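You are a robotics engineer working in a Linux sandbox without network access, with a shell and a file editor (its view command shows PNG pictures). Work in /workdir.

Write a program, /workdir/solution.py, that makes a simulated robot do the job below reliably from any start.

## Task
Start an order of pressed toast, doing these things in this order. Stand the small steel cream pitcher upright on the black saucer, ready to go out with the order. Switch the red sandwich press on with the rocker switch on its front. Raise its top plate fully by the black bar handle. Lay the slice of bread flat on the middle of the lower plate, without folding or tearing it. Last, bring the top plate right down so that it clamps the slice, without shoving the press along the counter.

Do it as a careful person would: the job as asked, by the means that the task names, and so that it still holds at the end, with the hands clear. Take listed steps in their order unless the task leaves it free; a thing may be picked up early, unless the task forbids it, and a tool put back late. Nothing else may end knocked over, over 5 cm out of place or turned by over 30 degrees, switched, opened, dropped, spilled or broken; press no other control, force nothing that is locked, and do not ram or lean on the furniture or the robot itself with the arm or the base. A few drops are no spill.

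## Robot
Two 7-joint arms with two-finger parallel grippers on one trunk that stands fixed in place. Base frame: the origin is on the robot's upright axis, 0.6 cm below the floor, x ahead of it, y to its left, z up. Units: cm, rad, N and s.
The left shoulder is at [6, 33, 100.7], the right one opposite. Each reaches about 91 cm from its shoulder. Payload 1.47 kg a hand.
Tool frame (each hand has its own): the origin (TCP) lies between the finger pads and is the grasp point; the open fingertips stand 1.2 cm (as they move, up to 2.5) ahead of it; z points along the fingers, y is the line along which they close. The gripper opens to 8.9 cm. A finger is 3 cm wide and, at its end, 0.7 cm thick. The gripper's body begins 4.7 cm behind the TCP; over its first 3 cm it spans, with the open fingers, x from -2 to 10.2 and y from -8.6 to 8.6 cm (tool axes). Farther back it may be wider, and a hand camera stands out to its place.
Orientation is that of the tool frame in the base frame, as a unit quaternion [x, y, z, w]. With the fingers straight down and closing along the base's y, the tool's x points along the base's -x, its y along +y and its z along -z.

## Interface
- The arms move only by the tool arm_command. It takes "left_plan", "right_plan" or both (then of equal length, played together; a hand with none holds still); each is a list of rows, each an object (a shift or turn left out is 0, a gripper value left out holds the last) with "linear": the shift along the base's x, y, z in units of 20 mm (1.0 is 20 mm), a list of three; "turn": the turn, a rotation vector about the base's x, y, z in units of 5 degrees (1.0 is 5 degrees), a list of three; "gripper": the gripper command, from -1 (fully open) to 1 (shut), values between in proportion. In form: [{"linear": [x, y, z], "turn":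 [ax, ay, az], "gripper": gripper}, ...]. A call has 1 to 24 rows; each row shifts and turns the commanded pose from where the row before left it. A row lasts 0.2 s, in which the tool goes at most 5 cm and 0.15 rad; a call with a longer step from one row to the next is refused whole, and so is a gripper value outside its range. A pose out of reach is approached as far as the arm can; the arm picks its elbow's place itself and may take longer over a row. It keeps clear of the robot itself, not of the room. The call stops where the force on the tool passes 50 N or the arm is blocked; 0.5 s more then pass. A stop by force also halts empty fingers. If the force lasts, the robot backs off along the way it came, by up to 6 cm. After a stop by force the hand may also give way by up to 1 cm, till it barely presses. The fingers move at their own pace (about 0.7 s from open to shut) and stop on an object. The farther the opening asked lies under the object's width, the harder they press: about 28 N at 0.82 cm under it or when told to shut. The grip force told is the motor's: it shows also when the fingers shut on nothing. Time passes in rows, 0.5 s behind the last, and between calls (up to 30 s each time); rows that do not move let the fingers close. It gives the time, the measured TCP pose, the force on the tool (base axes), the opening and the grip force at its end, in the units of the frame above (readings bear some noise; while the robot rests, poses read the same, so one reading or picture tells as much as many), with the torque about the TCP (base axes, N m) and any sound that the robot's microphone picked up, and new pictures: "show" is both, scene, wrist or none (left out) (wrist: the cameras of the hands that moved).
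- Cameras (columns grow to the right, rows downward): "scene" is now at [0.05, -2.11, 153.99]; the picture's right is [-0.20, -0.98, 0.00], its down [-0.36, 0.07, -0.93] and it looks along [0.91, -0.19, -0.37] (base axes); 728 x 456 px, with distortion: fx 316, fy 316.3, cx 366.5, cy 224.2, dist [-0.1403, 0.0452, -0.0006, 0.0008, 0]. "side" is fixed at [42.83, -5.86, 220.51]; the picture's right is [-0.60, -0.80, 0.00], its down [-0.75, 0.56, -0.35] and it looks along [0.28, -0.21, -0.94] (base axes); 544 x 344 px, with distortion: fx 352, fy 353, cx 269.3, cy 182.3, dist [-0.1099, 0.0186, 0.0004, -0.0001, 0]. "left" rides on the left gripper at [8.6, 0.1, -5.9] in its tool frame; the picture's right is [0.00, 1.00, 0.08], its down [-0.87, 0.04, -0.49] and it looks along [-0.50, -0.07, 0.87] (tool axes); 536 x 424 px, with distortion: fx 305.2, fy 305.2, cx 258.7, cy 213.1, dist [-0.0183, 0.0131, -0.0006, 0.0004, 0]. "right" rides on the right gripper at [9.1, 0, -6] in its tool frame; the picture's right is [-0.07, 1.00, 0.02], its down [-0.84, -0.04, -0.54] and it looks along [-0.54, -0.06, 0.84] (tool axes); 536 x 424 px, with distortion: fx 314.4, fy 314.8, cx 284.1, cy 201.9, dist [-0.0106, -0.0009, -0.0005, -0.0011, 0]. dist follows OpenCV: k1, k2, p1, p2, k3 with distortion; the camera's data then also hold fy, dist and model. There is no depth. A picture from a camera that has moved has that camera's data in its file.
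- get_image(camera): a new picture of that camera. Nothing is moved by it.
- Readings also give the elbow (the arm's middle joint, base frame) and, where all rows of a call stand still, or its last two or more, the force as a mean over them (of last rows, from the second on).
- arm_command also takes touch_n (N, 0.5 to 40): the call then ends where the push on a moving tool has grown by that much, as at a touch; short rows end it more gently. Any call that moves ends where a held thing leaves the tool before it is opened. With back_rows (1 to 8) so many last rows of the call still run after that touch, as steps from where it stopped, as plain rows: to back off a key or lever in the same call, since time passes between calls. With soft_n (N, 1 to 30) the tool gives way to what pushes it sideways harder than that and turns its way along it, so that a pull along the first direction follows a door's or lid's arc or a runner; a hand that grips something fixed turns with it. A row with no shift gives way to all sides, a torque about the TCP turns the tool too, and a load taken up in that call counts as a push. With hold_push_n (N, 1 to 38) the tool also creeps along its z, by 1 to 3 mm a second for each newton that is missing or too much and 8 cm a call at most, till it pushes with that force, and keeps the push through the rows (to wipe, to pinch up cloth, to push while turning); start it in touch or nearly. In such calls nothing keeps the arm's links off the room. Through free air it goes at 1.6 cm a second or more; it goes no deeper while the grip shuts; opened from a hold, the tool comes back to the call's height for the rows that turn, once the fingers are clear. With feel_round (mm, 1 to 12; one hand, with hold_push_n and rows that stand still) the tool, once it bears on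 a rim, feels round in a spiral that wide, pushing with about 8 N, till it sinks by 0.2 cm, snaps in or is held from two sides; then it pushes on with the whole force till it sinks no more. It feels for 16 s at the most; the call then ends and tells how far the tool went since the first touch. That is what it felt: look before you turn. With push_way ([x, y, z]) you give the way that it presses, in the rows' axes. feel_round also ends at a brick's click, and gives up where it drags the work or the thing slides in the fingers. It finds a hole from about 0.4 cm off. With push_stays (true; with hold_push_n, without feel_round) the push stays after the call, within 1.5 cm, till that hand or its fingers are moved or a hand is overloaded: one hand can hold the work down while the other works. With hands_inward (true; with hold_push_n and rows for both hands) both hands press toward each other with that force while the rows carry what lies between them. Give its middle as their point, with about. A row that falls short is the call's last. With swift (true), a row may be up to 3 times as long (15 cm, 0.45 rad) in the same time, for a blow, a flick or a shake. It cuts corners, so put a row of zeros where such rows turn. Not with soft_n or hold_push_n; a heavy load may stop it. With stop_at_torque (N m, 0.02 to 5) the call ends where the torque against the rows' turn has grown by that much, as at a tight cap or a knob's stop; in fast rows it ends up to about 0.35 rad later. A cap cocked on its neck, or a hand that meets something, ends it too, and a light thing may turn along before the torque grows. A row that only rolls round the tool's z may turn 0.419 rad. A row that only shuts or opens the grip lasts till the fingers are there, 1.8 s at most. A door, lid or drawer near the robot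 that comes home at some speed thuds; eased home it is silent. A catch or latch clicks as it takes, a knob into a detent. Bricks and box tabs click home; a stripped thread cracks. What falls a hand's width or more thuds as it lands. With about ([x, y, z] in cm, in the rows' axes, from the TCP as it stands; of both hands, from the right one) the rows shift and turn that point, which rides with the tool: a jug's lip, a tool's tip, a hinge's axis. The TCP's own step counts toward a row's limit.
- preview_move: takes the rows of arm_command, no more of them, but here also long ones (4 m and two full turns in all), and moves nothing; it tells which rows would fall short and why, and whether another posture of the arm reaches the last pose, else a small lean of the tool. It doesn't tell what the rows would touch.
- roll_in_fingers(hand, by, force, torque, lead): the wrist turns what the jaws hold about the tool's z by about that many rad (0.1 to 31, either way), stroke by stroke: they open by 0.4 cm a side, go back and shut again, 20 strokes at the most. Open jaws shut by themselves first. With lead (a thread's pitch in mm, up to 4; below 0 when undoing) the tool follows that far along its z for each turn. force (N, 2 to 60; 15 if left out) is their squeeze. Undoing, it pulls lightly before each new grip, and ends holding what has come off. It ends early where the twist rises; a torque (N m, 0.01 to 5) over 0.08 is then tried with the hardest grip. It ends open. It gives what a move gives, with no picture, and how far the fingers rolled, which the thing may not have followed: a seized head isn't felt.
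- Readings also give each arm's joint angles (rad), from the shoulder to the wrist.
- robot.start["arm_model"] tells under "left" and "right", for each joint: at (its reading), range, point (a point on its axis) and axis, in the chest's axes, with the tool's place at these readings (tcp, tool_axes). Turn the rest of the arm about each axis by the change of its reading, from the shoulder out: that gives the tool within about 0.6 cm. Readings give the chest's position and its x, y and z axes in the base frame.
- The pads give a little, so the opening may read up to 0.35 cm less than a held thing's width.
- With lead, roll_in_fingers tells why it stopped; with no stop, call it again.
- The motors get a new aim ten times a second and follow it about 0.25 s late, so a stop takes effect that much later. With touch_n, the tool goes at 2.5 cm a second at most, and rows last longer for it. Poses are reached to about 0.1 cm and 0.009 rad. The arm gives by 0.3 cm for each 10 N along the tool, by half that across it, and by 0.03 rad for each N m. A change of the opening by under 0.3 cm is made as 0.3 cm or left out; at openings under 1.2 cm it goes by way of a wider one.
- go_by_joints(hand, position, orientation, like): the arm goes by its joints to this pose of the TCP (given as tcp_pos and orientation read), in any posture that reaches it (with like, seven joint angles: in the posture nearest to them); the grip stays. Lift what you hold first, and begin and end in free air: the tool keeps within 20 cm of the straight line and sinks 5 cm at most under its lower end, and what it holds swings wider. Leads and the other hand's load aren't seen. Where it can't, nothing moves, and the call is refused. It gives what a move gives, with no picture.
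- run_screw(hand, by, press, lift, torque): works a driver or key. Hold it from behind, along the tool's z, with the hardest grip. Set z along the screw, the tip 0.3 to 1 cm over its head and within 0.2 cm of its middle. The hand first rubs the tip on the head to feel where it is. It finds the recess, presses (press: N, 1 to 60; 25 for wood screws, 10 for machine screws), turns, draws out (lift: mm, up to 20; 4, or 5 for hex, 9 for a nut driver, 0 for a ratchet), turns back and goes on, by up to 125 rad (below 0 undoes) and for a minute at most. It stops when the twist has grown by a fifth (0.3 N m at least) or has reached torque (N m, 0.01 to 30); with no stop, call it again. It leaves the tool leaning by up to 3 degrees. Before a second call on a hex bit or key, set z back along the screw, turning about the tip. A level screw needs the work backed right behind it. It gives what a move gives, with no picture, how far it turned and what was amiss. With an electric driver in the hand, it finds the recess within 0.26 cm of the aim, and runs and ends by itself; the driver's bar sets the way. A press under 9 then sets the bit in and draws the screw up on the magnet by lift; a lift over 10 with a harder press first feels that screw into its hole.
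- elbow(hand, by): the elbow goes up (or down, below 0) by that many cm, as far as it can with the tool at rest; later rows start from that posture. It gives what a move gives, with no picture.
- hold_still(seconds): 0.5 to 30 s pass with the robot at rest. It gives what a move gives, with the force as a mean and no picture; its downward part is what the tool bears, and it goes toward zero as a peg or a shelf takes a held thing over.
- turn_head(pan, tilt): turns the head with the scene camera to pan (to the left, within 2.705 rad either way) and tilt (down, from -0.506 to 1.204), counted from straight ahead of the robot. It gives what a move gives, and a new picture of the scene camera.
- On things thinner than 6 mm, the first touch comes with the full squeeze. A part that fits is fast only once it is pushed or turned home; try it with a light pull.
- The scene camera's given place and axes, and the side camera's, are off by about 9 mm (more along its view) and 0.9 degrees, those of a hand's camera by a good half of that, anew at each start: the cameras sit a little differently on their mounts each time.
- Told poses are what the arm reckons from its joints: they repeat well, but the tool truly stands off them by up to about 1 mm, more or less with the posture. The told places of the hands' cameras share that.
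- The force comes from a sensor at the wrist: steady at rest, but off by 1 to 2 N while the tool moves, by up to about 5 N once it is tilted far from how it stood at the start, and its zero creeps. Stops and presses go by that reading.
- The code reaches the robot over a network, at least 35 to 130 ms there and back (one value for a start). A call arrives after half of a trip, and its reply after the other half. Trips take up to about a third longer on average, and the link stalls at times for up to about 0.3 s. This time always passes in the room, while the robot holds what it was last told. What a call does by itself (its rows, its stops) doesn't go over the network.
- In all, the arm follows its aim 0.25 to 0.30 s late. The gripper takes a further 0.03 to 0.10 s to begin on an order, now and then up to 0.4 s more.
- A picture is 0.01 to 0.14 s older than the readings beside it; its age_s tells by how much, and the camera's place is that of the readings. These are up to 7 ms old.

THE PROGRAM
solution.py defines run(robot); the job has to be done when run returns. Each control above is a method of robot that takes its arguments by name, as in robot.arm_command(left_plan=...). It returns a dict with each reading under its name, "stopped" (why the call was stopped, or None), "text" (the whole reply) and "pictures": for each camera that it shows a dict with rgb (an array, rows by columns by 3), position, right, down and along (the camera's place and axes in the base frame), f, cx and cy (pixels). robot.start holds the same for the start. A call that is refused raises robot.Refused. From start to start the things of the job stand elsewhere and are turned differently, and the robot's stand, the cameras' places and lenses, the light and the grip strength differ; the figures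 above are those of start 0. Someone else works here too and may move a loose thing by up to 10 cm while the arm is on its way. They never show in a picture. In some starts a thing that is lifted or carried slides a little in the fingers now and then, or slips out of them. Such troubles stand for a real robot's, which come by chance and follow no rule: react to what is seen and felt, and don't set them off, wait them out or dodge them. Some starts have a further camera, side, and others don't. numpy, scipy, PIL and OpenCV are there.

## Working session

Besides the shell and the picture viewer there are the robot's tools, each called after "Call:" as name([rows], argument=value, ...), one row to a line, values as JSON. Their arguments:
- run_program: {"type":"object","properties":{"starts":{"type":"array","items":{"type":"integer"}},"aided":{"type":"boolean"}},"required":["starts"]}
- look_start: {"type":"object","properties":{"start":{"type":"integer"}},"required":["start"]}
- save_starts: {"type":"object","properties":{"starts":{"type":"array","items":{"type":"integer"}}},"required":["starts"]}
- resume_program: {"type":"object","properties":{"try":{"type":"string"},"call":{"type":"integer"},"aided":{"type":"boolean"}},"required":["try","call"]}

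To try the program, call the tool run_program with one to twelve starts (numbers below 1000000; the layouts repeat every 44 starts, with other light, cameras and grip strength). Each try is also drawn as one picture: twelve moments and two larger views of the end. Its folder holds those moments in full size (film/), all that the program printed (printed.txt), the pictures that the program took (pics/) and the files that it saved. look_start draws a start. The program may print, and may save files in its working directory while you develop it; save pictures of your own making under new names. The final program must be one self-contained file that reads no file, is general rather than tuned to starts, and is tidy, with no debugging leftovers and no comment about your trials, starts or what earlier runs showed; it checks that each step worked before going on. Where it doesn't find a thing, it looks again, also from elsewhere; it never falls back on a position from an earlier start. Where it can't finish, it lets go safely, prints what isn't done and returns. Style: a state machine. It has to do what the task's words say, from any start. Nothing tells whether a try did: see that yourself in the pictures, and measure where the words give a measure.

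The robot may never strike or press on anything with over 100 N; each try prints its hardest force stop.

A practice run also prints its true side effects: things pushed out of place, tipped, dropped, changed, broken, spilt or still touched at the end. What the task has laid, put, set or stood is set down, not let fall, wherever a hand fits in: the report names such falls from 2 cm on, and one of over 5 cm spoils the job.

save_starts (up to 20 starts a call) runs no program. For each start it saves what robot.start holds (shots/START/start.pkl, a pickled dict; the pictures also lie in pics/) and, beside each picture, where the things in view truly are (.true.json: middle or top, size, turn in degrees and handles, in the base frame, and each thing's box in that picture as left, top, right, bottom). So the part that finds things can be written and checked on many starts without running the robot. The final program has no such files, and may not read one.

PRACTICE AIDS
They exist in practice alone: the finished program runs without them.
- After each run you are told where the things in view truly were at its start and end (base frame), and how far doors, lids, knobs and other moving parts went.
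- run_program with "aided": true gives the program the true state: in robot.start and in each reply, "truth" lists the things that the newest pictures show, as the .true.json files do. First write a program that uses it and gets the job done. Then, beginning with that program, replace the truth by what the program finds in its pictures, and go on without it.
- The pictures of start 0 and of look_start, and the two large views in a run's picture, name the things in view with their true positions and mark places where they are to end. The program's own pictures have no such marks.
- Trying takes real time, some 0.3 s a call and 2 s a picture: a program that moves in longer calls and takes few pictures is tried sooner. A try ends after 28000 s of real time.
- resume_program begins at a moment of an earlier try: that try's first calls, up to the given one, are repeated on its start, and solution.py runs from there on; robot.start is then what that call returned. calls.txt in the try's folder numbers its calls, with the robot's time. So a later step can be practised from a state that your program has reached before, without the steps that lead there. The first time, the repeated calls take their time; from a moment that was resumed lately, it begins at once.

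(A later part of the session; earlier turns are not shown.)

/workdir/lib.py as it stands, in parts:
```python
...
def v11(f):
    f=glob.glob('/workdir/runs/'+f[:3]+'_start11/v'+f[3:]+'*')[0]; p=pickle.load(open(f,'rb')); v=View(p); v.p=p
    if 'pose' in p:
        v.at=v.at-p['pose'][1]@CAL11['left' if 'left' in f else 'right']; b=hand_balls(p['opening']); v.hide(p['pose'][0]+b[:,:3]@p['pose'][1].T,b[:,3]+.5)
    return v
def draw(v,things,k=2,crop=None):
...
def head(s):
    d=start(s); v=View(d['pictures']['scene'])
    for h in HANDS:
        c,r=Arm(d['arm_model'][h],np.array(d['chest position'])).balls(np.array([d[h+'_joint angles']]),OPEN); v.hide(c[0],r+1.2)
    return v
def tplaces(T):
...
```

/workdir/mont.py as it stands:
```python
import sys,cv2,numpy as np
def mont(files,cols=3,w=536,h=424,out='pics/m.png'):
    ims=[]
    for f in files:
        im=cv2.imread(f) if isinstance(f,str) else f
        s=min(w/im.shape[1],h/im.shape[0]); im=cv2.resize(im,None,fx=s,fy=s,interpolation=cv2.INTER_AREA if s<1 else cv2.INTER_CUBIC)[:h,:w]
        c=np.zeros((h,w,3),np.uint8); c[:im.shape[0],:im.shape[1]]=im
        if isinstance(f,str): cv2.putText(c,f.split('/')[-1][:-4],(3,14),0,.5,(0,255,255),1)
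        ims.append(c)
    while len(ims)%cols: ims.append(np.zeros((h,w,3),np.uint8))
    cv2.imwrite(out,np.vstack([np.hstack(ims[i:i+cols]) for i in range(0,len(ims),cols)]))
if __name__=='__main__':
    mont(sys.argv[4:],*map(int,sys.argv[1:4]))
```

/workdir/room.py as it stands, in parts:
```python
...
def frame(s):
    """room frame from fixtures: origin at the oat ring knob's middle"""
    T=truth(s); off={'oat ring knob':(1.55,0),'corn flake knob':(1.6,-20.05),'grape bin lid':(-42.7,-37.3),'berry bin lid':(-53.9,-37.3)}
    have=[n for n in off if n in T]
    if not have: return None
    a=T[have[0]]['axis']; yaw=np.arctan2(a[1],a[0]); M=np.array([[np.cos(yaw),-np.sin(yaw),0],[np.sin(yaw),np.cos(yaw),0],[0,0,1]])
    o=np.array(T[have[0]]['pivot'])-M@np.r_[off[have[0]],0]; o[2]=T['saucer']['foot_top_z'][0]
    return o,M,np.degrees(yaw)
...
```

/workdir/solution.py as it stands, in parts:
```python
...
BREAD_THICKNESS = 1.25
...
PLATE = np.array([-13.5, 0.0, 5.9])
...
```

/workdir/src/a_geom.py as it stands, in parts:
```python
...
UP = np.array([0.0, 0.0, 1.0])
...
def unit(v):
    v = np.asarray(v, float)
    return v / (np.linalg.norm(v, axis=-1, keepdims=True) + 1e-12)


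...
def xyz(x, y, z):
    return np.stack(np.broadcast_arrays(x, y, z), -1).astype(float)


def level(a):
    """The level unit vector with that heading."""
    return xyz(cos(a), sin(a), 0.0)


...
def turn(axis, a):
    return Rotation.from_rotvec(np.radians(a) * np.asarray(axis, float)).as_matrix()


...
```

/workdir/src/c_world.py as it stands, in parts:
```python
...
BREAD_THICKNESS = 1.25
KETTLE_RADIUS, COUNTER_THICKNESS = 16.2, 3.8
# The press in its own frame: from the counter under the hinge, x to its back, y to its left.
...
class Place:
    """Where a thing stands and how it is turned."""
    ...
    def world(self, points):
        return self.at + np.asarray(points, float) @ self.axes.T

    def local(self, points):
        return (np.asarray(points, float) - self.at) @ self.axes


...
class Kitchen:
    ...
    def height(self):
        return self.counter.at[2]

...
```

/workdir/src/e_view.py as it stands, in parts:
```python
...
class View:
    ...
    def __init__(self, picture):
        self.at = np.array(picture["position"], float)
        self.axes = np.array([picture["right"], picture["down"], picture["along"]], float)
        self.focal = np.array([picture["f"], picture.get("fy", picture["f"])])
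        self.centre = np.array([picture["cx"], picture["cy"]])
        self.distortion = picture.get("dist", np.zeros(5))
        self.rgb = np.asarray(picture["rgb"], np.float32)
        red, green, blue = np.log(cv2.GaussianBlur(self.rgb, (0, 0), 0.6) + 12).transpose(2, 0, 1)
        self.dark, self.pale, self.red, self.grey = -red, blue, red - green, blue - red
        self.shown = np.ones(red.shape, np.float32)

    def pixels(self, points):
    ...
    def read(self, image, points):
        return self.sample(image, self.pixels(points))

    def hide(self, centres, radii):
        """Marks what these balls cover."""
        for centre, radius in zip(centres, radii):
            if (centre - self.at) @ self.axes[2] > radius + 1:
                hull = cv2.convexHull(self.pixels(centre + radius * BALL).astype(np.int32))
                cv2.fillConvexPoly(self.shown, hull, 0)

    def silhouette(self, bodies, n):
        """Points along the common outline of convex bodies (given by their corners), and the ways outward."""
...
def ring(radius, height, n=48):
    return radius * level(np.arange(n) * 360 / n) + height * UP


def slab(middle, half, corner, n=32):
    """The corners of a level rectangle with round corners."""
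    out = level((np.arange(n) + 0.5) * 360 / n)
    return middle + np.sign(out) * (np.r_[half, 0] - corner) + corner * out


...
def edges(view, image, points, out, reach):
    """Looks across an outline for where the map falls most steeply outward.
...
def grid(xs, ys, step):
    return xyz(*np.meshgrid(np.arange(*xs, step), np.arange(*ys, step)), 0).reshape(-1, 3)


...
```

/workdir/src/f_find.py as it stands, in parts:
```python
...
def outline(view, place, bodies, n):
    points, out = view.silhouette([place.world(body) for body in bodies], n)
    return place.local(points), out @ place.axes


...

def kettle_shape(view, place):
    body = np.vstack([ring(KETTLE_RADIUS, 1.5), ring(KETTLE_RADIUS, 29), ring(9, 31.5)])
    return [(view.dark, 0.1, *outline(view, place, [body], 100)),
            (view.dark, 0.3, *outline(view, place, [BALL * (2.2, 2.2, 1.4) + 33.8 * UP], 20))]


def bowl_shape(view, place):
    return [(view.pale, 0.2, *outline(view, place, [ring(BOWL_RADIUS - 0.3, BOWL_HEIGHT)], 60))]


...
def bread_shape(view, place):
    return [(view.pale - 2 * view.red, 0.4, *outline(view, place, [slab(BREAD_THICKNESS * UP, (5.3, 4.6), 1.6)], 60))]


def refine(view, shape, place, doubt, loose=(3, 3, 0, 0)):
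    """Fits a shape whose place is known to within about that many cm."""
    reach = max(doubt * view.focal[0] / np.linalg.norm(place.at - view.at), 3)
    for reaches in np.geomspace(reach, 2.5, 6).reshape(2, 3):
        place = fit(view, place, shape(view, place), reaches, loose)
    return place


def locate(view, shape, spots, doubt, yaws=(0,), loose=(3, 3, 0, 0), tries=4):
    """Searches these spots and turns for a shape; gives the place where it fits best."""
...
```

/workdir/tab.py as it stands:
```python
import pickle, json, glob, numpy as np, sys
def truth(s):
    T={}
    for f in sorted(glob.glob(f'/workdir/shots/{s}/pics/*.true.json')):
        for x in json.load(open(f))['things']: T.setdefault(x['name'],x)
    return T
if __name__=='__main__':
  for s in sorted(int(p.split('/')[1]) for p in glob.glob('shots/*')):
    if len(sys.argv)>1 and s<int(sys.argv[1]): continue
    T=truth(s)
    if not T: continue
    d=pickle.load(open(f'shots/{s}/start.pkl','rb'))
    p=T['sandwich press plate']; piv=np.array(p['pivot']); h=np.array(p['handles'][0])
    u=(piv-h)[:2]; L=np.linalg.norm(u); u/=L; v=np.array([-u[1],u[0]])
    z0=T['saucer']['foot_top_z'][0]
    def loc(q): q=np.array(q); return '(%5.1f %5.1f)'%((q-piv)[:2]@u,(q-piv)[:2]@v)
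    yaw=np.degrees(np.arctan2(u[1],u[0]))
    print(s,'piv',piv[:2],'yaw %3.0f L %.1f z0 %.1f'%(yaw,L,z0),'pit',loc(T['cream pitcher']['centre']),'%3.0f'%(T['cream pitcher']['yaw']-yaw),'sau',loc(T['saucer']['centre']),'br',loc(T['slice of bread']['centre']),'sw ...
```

View /workdir/pics/m.png

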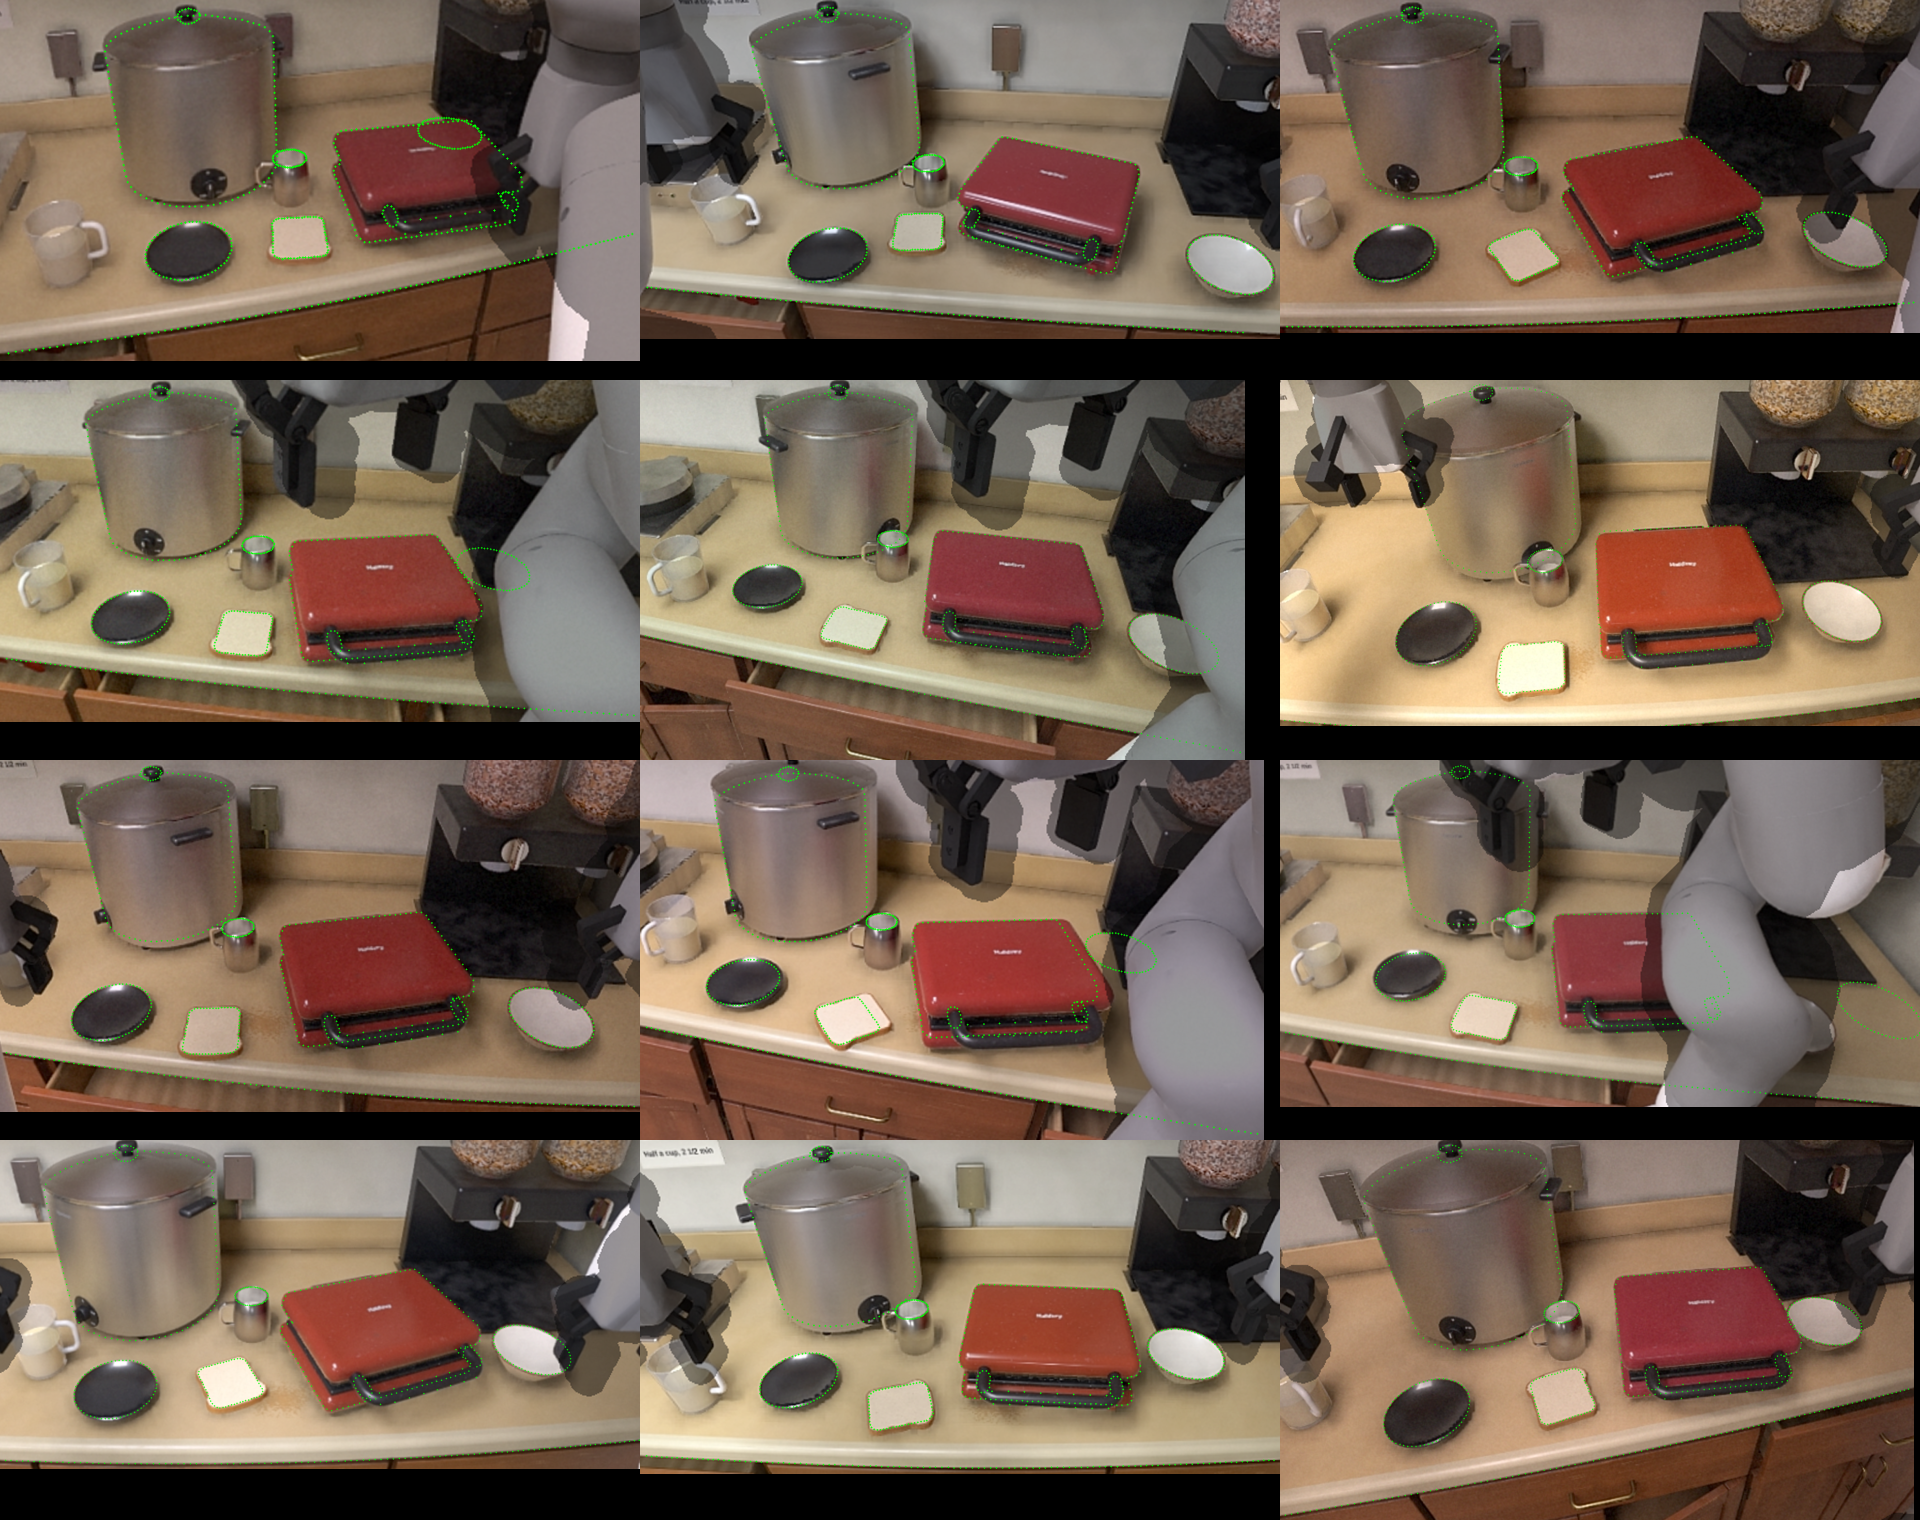

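```bash
cd /workdir && cat > kf.py <<'EOF'
from lib import *
from room import frame
names='R zb Rt Rl zl r2 z2 kr kh kz'.split(); m0=np.array([16.2,1.5,16.2,16.5,29,9,31.5,2.2,1.4,33.8])
def parts(m):
    R,zb,Rt,Rl,zl,r2,z2,kr,kh,kz=m
    return [np.vstack([ring(R,zb),ring(Rt,zl-2),ring(Rl,zl),ring(r2,z2)]),BALL*(kr,kr,kh)+kz*UP]
def sd(v,Ps,pts):
    D=[]
    for Q in Ps:
        px=v.pixels(Q); h=px[cv2.convexHull(px.astype(np.float32),clockwise=True,returnPoints=False)[:,0]]
        n=unit(np.roll(h,-1,0)-h)[:,::-1]*[-1,1]; D.append((pts@n.T-(h*n).sum(1)).max(1))
    return np.min(D,0)
def disp(view,place):
    points=xyz(60,0,np.arange(8,26,.5)); return [(view.dark,.4,points,unit(np.cross(points-place.local(view.at),-UP)))]
D=[]
for s in range(20):
    if s==1: continue
    v=head(s); T=tplaces(truth(s)); P=refine(v,press_shape,T['press'],3,(5,5,0,10)); P=refine(v,press_shape,P,1,(5,5,1.5,10))
    C=locate(v,counter_shape,P.world(xyz(np.arange(-55,-22),0,0)),1.5,P.yaw+np.arange(-30,31,2),(5,5,0,5))
    Kt=locate(v,kettle_shape,C.world(grid((30,60),(15,60),1.5)),1.2); D.append([v,Kt.at,C])
    Ds=locate(v,disp,C.world(xyz(0,np.arange(-40,0,.5),0)),1,(C.yaw,),(0,0,0,0)); f=frame(s); d=P.at-T['press'].at
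    print(s,d,round(Ds.score,2),Ds.local(P.world(PLATE))[:2],((Ds.at-d-f[0])@f[1])[:2] if f else '')
m=m0.copy()
for reach in(8,8,6,5,4,3,3):
    E=[]
    for v,at,C in D:
        f,n,sz=edges(v,v.dark,*v.silhouette([at+Q for Q in parts(m)],150),reach); E.append(f[sz>.08])
    M=len(m); f=lambda x: np.concatenate([sd(d[0],[Q+d[1]+np.r_[x[M+2*i:][:2],0] for Q in parts(x[:M])],e) for i,(d,e) in enumerate(zip(D,E))])
    x=np.r_[m,np.zeros(2*len(D))]; pr=np.r_[np.full(M,3.),np.full(2*len(D),.01)]; x0=np.r_[m0,np.zeros(2*len(D))]
    for it in range(2):
        r=f(x); J=np.column_stack([(f(x+d)-r)/.01 for d in .01*np.eye(len(x))]); W=1/(1+(r/1.5)**2)
        x=x-np.linalg.solve((J.T*W)@J+np.diag(pr),(J.T*W)@r+pr*(x-x0))
    m=x[:M]
    for i,d in enumerate(D): d[1]=d[1]+np.r_[x[M+2*i:][:2],0]
print(dict(zip(names,m.round(2).tolist())),np.median(np.abs(r)),np.array([C.local(at)[0] for v,at,C in D]))
mont([draw(v,[v.silhouette([at+Q for Q in parts(m)],100)[0]],3,20) for v,at,C in D[:18]],6,300,330)
EOF
python3 kf.py
```

```text
0 [ 1.19 -1.28  1.37] 0.96 [16.47 23.84] 
2 [ 2.4  -1.04 -1.36] 0.29 [23.95 30.35] 
3 [-0.28 -1.7   0.69] 0.58 [19.07 18.64] 
4 [ 0.21  2.55 -0.45] 0.62 [15.18 25.27] 
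5 [1.04 0.38 1.24] 0.25 [19.88 38.05] 
6 [-0.98  0.76 -0.41] 0.2 [20.94 14.4 ] [-30.72   8.05]
7 [-0.3  -2.64  0.68] 0.48 [18.36 15.96] [-30.81   9.67]
8 [ 1.39 -0.97 -0.83] 0.46 [16.49 24.73] 
9 [ 1.26  0.1  -1.25] 0.04 [19.09 15.61] 
10 [ 2.42  1.31 -0.37] 0.27 [20.19 45.97] [-30.04 -20.98]
11 [-0.21 -0.22  1.35] 0.39 [20.26 26.18] [-30.73   8.99]
12 [ 2.37 -0.97 -0.37] 0.08 [17.53 24.43] 
13 [ 0.51 -0.24 -1.29] 0.61 [18.49 18.96] [-30.67   9.47]
14 [ 1.24 -1.12 -1.2 ] 0.63 [22.15 18.09] [-32.71   9.08]
15 [-1.35 -0.11  0.5 ] 0.44 [21.14 22.01] 
16 [ 0.23 -0.71 -1.07] 0.56 [18.64 18.45] [-31.09   9.27]
17 [-0.25 -0.17  0.23] 0.56 [14.54 22.96] [-30.87   9.46]
18 [ 0.59 -1.41 -0.03] 0.0 [18.92 19.66] 
19 [0.01 1.99 0.88] 0.39 [20.43 29.19] 
{'R': 17.39, 'zb': -0.42, 'Rt': 16.2, 'Rl': 17.27, 'zl': 29.6, 'r2': 9.0, 'z2': 31.5, 'kr': 2.11, 'kh': 0.49, 'kz': 34.74} 0.5525112205554592 [43.22 47.52 46.95 46.59 48.16 45.66 46.35 45.83 53.82 44.89 47.   47.37 44.89 46.21 47.04 46.89 45.04 43.88 48.1 ]
```

View /workdir/pics/m.png

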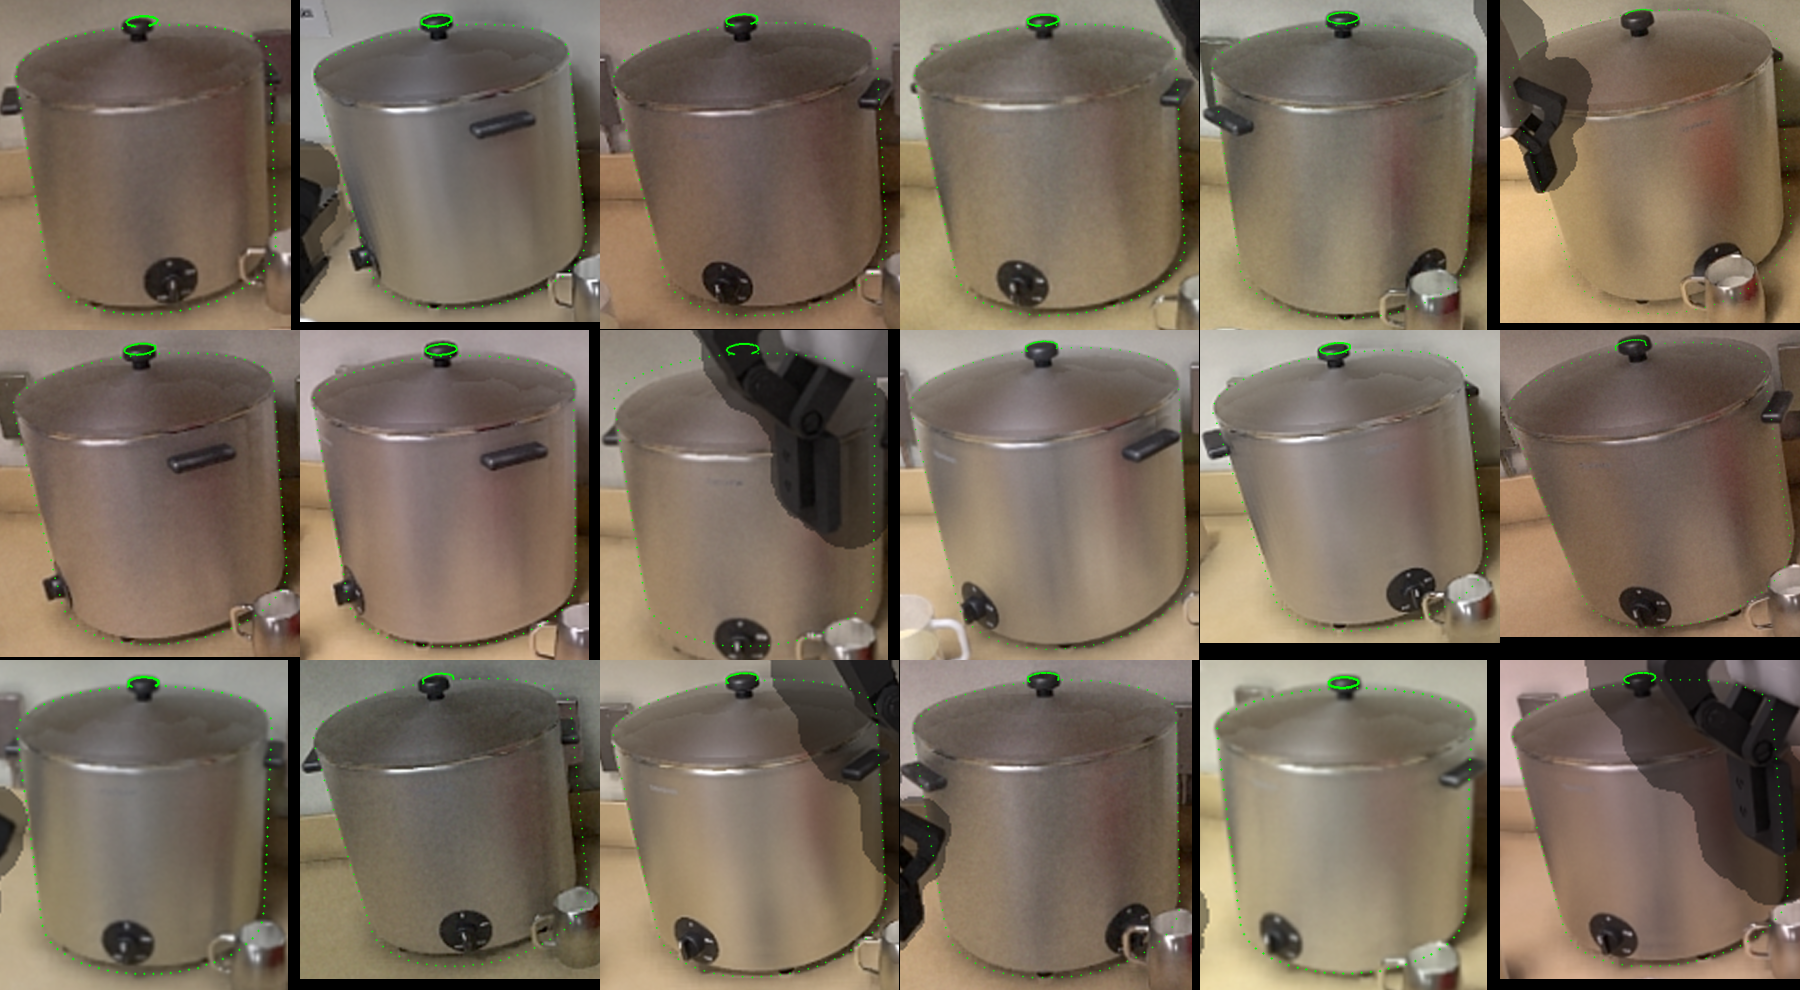

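```bash
cd /workdir && python3 - <<'EOF'
s=open('src/f_find.py').read()
i=s.index('def kettle_shape'); j=s.index('def bowl_shape')
s=s[:i]+'''def kettle_shape(view, place):
    points, out = outline(view, place, [np.vstack([ring(KETTLE_RADIUS - 0.3, 1.5), ring(KETTLE_RADIUS, 29.8)])], 120)
    top, foot = points[:, 2] > 29, points[:, 2] < 2
    return [(view.dark, 0.1, points[top], out[top]), (-view.dark, 0.1, points[foot], out[foot]),
            (view.grey, 0.05, points[~top], out[~top]),
            (view.dark, 0.3, *outline(view, place, [BALL * (2.1, 2.1, 1.0) + 34.2 * UP], 20))]


'''+s[j:]
s+='''
def find_press(view):
    """The press is looked for wherever the picture is red, at about a counter's height."""
    spots = grid((0, 120), (-120, 120), 2) + USUAL_COUNTER_HEIGHT * UP
    red = np.nan_to_num(view.read(cv2.blur(view.red, (15, 15)), spots + 12 * UP))
    spots = spots[red >= 0.6 * red.max()]
    press = max((locate(view, press_shape, spots - PLATE[0] * level(yaw), 1.5, yaw + np.array([-10, 0, 10]), (5, 5, 0, 10), 2)
                 for yaw in (-60, -30, 0, 30, 60)), key=lambda place: place.score)
    return refine(view, press_shape, press, 1.5, (5, 5, 1.5, 10))


def find_counter(view, press):
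    """The counter's front edge, at the point level with the left side of the black dispenser."""
    spots = press.world(xyz(np.arange(-60, -22), 0, 0))
    counter = locate(view, counter_shape, spots, 1.5, press.yaw + np.arange(-40, 41, 2), (5, 5, 0, 5))
    along = counter.local(press.world(PLATE))[1] - np.arange(0, 45, 0.5)
    dark = np.ma.median(np.ma.masked_invalid(view.read(view.dark, counter.world(xyz(60, along[:, None], np.arange(6, 20))))), 1)
    black = ndimage.binary_opening((dark > dark.min() + 0.7).filled(True), np.ones(12))
    counter.at = counter.world((0, min(along[black.argmax()] + 1.5, along[0] - 12), 0))
    return counter

'''
open('src/f_find.py','w').write(s)
EOF
sed -i 's/^KETTLE_RADIUS, COUNTER_THICKNESS = 16.2, 3.8/KETTLE_RADIUS = 16.6\nUSUAL_COUNTER_HEIGHT, COUNTER_THICKNESS = 91.0, 3.8/' src/c_world.py
cat > t.py <<'EOF'
from lib import *
from room import frame
ims=[]; KK={}
for s in range(20):
    if s==1: continue
    v=head(s); T=tplaces(truth(s)); t0=time.time()
    P=find_press(v); C=find_counter(v,P); y=C.local(P.world(PLATE))[1]
    Kt=locate(v,kettle_shape,C.world(grid((30,52),(y+20,y+70),1.5)),1.2)
    d=P.at-T['press'].at; f=frame(s)
    print(s,'P',d.round(1),'%.1f %.2f'%(P.yaw-T['press'].yaw,P.score),'C %.2f K %.2f'%(C.score,Kt.score),C.local(Kt.at)[:2].round(1),y.round(1),((C.at-d-f[0])@f[1])[:2].round(1) if f else '',round(time.time()-t0,1))
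    ims.append(draw(v,[Kt.world(o[2]) for o in kettle_shape(v,Kt)],2,20))
    mv=lambda p: Place(T['press'].world(P.local(p.at)),p.yaw+T['press'].yaw-P.yaw)
    T['counter'],T['kettle']=mv(C),mv(Kt); T.setdefault('bowl',Place(T['counter'].world((13,y-26,0)))); KK[s]={n:(p.at,p.yaw) for n,p in T.items()}
pickle.dump(KK,open('kitchens.pkl','wb'))
mont(ims[:18],6,260,260)
EOF
python3 t.py
```

```text
0 P [ 1.2 -1.3  1.3] -0.7 0.54 C 0.86 K 0.52 [41.4 62.9] 22.5  0.5
2 P [-0.3 -0.1 -1.4] -0.6 0.65 C 1.00 K 0.56 [45.2 76.8] 29.5  0.6
3 P [-0.3 -1.7  0.7] -0.6 0.67 C 0.97 K 0.60 [45.5 62.7] 17.0  0.6
4 P [ 0.2  2.6 -0.5] 1.3 0.59 C 0.86 K 0.55 [44.5 69.6] 23.0  0.6
5 P [1.  0.4 1.2] -0.4 0.62 C 0.90 K 0.53 [45.4 65.4] 26.0  0.5
6 P [-1.   0.8 -0.4] 1.0 0.60 C 0.64 K 0.51 [45.3 48.9] 13.5 [-30.7   9. ] 0.5
7 P [ 0.5 -2.5  0.1] -0.3 0.52 C 0.98 K 0.62 [44.6 60.7] 15.0 [-31.2  10.5] 0.6
8 P [ 3.7 -2.4 -1.2] -0.5 0.41 C 0.88 K 0.53 [43.3 69.7] 23.5  0.5
9 P [ 1.3  0.1 -1.2] 0.7 0.47 C 0.83 K 0.38 [46.5 51.9] 13.5  0.5
10 P [ 2.4  1.3 -0.4] 0.5 0.66 C 0.99 K 0.43 [42.6 60.9] 15.0 [-30.4  10. ] 0.5
11 P [ 4.6 -0.  -1.7] 0.3 0.55 C 1.00 K 0.30 [47.2 70.1] 25.5 [-33.4   9.6] 0.5
12 P [-0.  -0.9  1.1] -1.3 0.56 C 0.99 K 0.38 [43.2 61.9] 22.5  0.6
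13 P [ 0.5 -0.2 -1.3] -0.9 0.55 C 1.00 K 0.48 [43.3 60.4] 17.5 [-30.6  10.9] 0.5
14 P [-0.1 -1.2 -2. ] 0.1 0.58 C 0.96 K 0.54 [46. 57.] 17.0 [-30.8  10. ] 0.5
15 P [-1.4 -0.1  0.5] -0.0 0.57 C 0.82 K 0.46 [44.8 64.4] 20.0  0.5
16 P [ 0.3 -0.7 -1.1] -0.0 0.61 C 0.99 K 0.47 [44.6 57.2] 17.0 [-31.1  10.7] 0.5
17 P [ 0.8 -0.1 -0.2] 0.3 0.52 C 0.99 K 0.45 [42.7 64.9] 22.0 [-31.6  10.3] 0.5
18 P [ 0.6 -1.4 -0. ] -0.4 0.55 C 0.83 K 0.38 [41.6 65.3] 20.0  0.5
19 P [0.1 2.  0.8] -0.1 0.64 C 0.99 K 0.35 [45.7 74.3] 28.5  0.5
```

View /workdir/pics/m.png

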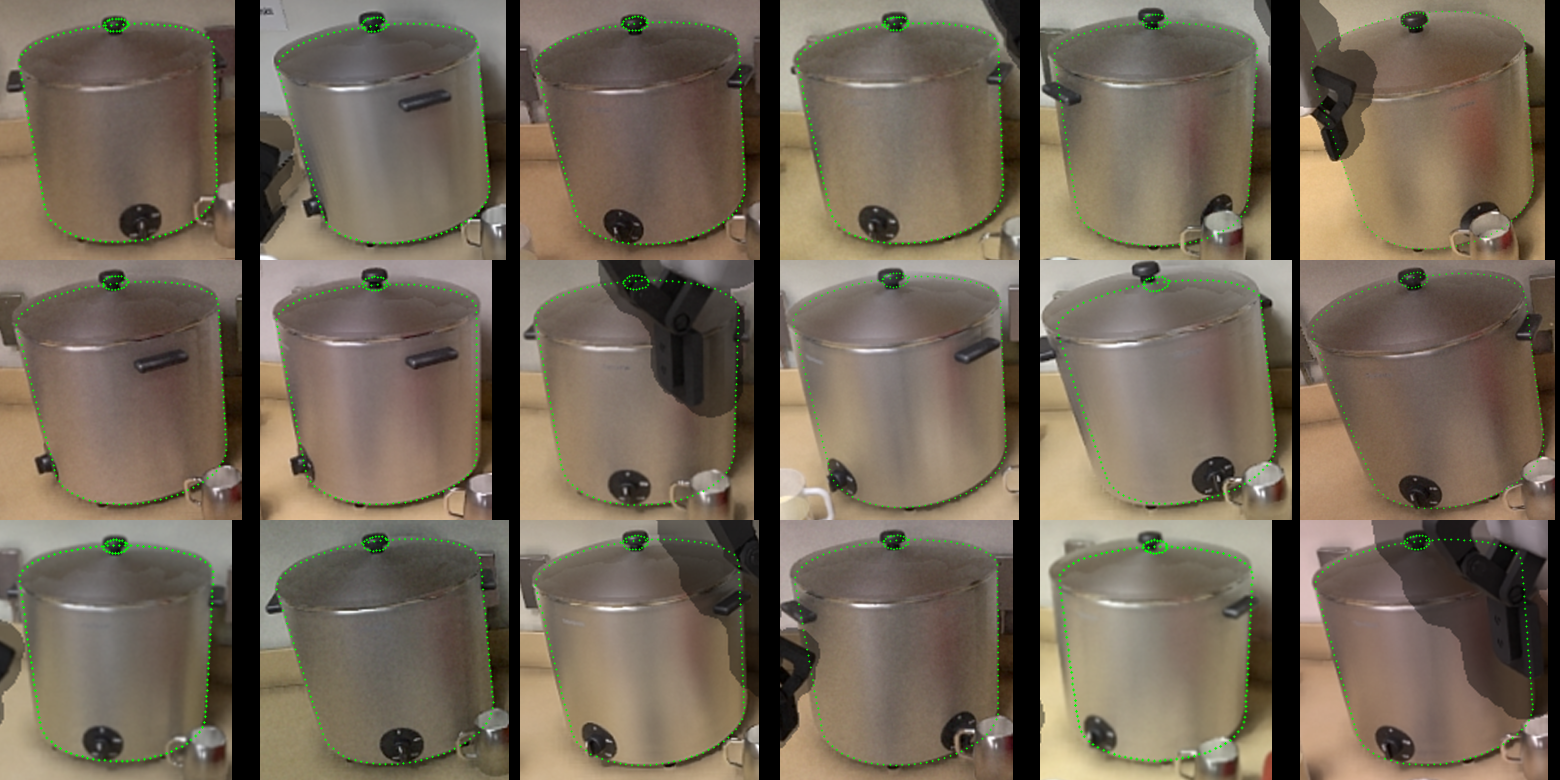

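```bash
cd /workdir && python3 - <<'EOF'
s=open('src/f_find.py').read()
s=s.replace('''    return refine(view, press_shape, press, 1.5, (5, 5, 1.5, 10))
''','''    ray = unit(press.world(PLATE) - view.at)
    return max((refine(view, press_shape, Place(press.at + farther * ray, press.yaw), 1.5, (5, 5, 1.5, 10))
                for farther in range(-6, 7, 2)), key=lambda place: place.score)
''')
s+='''
def find_ear(view, pitcher):
    """The heading of the pitcher's handle: the one along which the picture is streaked from rim to tip."""
    headings = np.arange(0, 360, 3)
    points = pitcher.at + np.arange(4.1, 6.3, 0.3)[:, None, None] * level(headings) + 7.6 * UP
    shade = view.read(view.dark, points)
    streaks = ndimage.uniform_filter1d(np.nan_to_num(np.abs(shade - np.roll(shade, 1, 1))), 5, axis=1, mode="wrap")
    return float(headings[np.percentile(streaks, 25, axis=0).argmax()] - 1.5)


def measure_bread(view, place):
    """The rectangle round the slice's crust: a place whose x is along its length, with its half sizes."""
    out = level(np.arange(0, 360, 4))
    radii = np.arange(3, 8.5, 0.1)
    profile = view.read(view.crumb, place.at + BREAD_THICKNESS * UP + radii[:, None] * out[:, None])
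    fall = profile[:, :-3] - profile[:, 3:]
    seen = np.nan_to_num(fall).max(1) > 0.4 * np.percentile(np.nan_to_num(fall).max(1), 75)
    radius = ndimage.median_filter(radii[np.nan_to_num(fall).argmax(1)][seen], 5, mode="wrap") + 0.35
    crust = radius[:, None] * out[seen]
    yaws = np.arange(-90, 90)
    spans = np.ptp(crust @ level(yaws).T, axis=0)
    k = (spans * np.roll(spans, 90) + 1e-3 * np.roll(spans, 90)).argmin()
    axes = turn(UP, yaws[k])
    low, high = (crust @ axes).min(0), (crust @ axes).max(0)
    bread = Place(place.at + axes @ (low + high) / 2, yaws[k])
    bread.half, bread.score = (high - low)[:2] / 2, seen.mean()
    return bread

'''
s=s.replace("view.pale - 2 * view.red","view.crumb")
open('src/f_find.py','w').write(s)
s=open('src/e_view.py').read()
s=s.replace("        self.shown =","        self.crumb = self.pale - 2 * self.red\n        self.shown =")
open('src/e_view.py','w').write(s)
EOF
cat > t.py <<'EOF'
from lib import *
z0=91.92; ims=[]
for f in('00501','00502','00503','00504','00505','00507'):
    v=v11(f); T=tplaces(v.p['truth']); z=.9*(f=='00507')*UP
    p=locate(v,pitcher_shape,T['pitcher'].at+z+grid((-11,11),(-11,11),.5),.4); s=locate(v,saucer_shape,T['saucer'].at+grid((-11,11),(-11,11),.8),.7)
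    print(f,'pit',p.at-T['pitcher'].at,round(p.score,2),find_ear(v,p),'sau',s.at-T['saucer'].at,round(s.score,2))
v=v11('00506'); T=tplaces(v.p['truth']); v.hide([T['pitcher'].at+12*UP],[3.8]); s=locate(v,saucer_shape,T['saucer'].at+grid((-11,11),(-11,11),.8),.7); print(s.at-T['saucer'].at,s.score)
for f in('00501','00508','00702','00703','00901'):
    v=v11(f); T=tplaces(v.p['truth']); z=5.9*(f=='00901')*UP
    p=locate(v,bread_shape,T['bread'].at+z+grid((-11,11),(-11,11),.8),.7,np.arange(0,180,22.5),(3,3,0,15)); b=measure_bread(v,p)
    print(f,p.at-T['bread'].at,round(p.score,2),b.at-T['bread'].at,b.yaw,round(T['bread'].yaw),b.half,b.score); ims.append(draw(v,[b.world(slab(1.25*UP,b.half,.1)),p.world(bread_shape(v,p)[0][2])],3,30))
for f in('00508','00509','00515','00510','00503','00511'):
    v=v11(f); T=tplaces(v.p['truth']); t=time.time()
    p=locate(v,press_shape,T['press'].at+grid((-11,11),(-11,11),1.2),1,T['press'].yaw+np.arange(-21,20,6),(3,3,1,10)); print(f,p.at-T['press'].at,round(p.yaw,2),round(p.score,2),time.time()-t)
P=T['press']
for f in('00511','00513','00514','00601','01002','00901'):
    v=v11(f); g=P.world(xyz(-24.9,*np.meshgrid(np.arange(-4,-14,-.05),np.arange(6,0,-.05)))); im=np.nan_to_num(np.stack([v.read(v.rgb[...,k],g) for k in(2,1,0)],-1)).astype(np.uint8); ims.append(im)
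    G=cv2.GaussianBlur(im[40:90,40:120,1],(0,0),3); i,j=np.unravel_index(G.argmax(),G.shape); print(f,-6-j*.05,4-i*.05,im[40+i,40+j])
mont(ims,6,300,260)
EOF
python3 t.py
```

```text
00501 pit [ 0.19  0.15 -0.  ] 0.59 76.5 sau [ 0.55 -0.86 -0.  ] 0.23
00502 pit [ 0.19  0.12 -0.  ] 0.6 79.5 sau [ 0.57 -1.01 -0.  ] 0.35
00503 pit [ 0.3  -0.08 -0.  ] 0.47 70.5 sau [  4.3  -12.73   0.  ] 0.05
00504 pit [ 0.1   0.14 -0.  ] 0.47 79.5 sau [ 0.73 -1.2  -0.  ] 0.29
00505 pit [-1.86  5.09  0.  ] 0.14 325.5 sau [ 1.04 -1.8   0.  ] 0.12
00507 pit [ 1.19 -1.06  0.9 ] 0.31 97.5 sau [ 0.02  0.29 -0.  ] 0.8
[-0.02  0.21 -0.  ] 0.4241297285794811
00501 [0.46 0.31 0.  ] 0.49 [1.04 0.28 0.  ] -79.0 -78 [5.71 4.79] 0.7111111111111111
00508 [-0.13  0.22  0.  ] 0.47 [-0.19  0.14  0.  ] -77.0 -78 [5.84 5.4 ] 0.9444444444444444
00702 [0.42 0.11 0.  ] 0.42 [ 0.29 -0.    0.  ] -90.0 -93 [5.73 5.18] 0.8
00703 [-0.19 -0.11  0.  ] 0.27 [-1.11 -0.11  0.  ] 2.0 -93 [6.6  5.86] 0.8666666666666667
00901 [0.51 0.02 5.9 ] 0.58 [ 0.41 -0.17  5.9 ] 69.0 -18 [5.91 5.55] 1.0
00508 [-0.08  0.18  0.11] -6.88 0.83 0.12029528617858887
00509 [-0.09  0.15  0.09] -6.94 0.79 0.13071107864379883
00515 [-0.08  0.16  0.09] -6.9 0.81 0.14171195030212402
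00510 [ 0.01  0.12 -0.08] -6.87 0.58 0.13036060333251953
00503 [ 0.35 -0.    0.15] -7.38 0.59 0.1269853115081787
00511 [-0.16  0.52  0.  ] -5.95 0.3 0.1351613998413086
00511 -7.45 4.0 [43 62 86]
00513 -8.45 2.8 [254 255 255]
00514 -7.35 1.5999999999999996 [185 200 251]
00601 -8.7 2.8499999999999996 [249 250 255]
01002 -8.7 2.75 [247 246 254]
00901 -7.95 4.0 [ 72  89 110]
```

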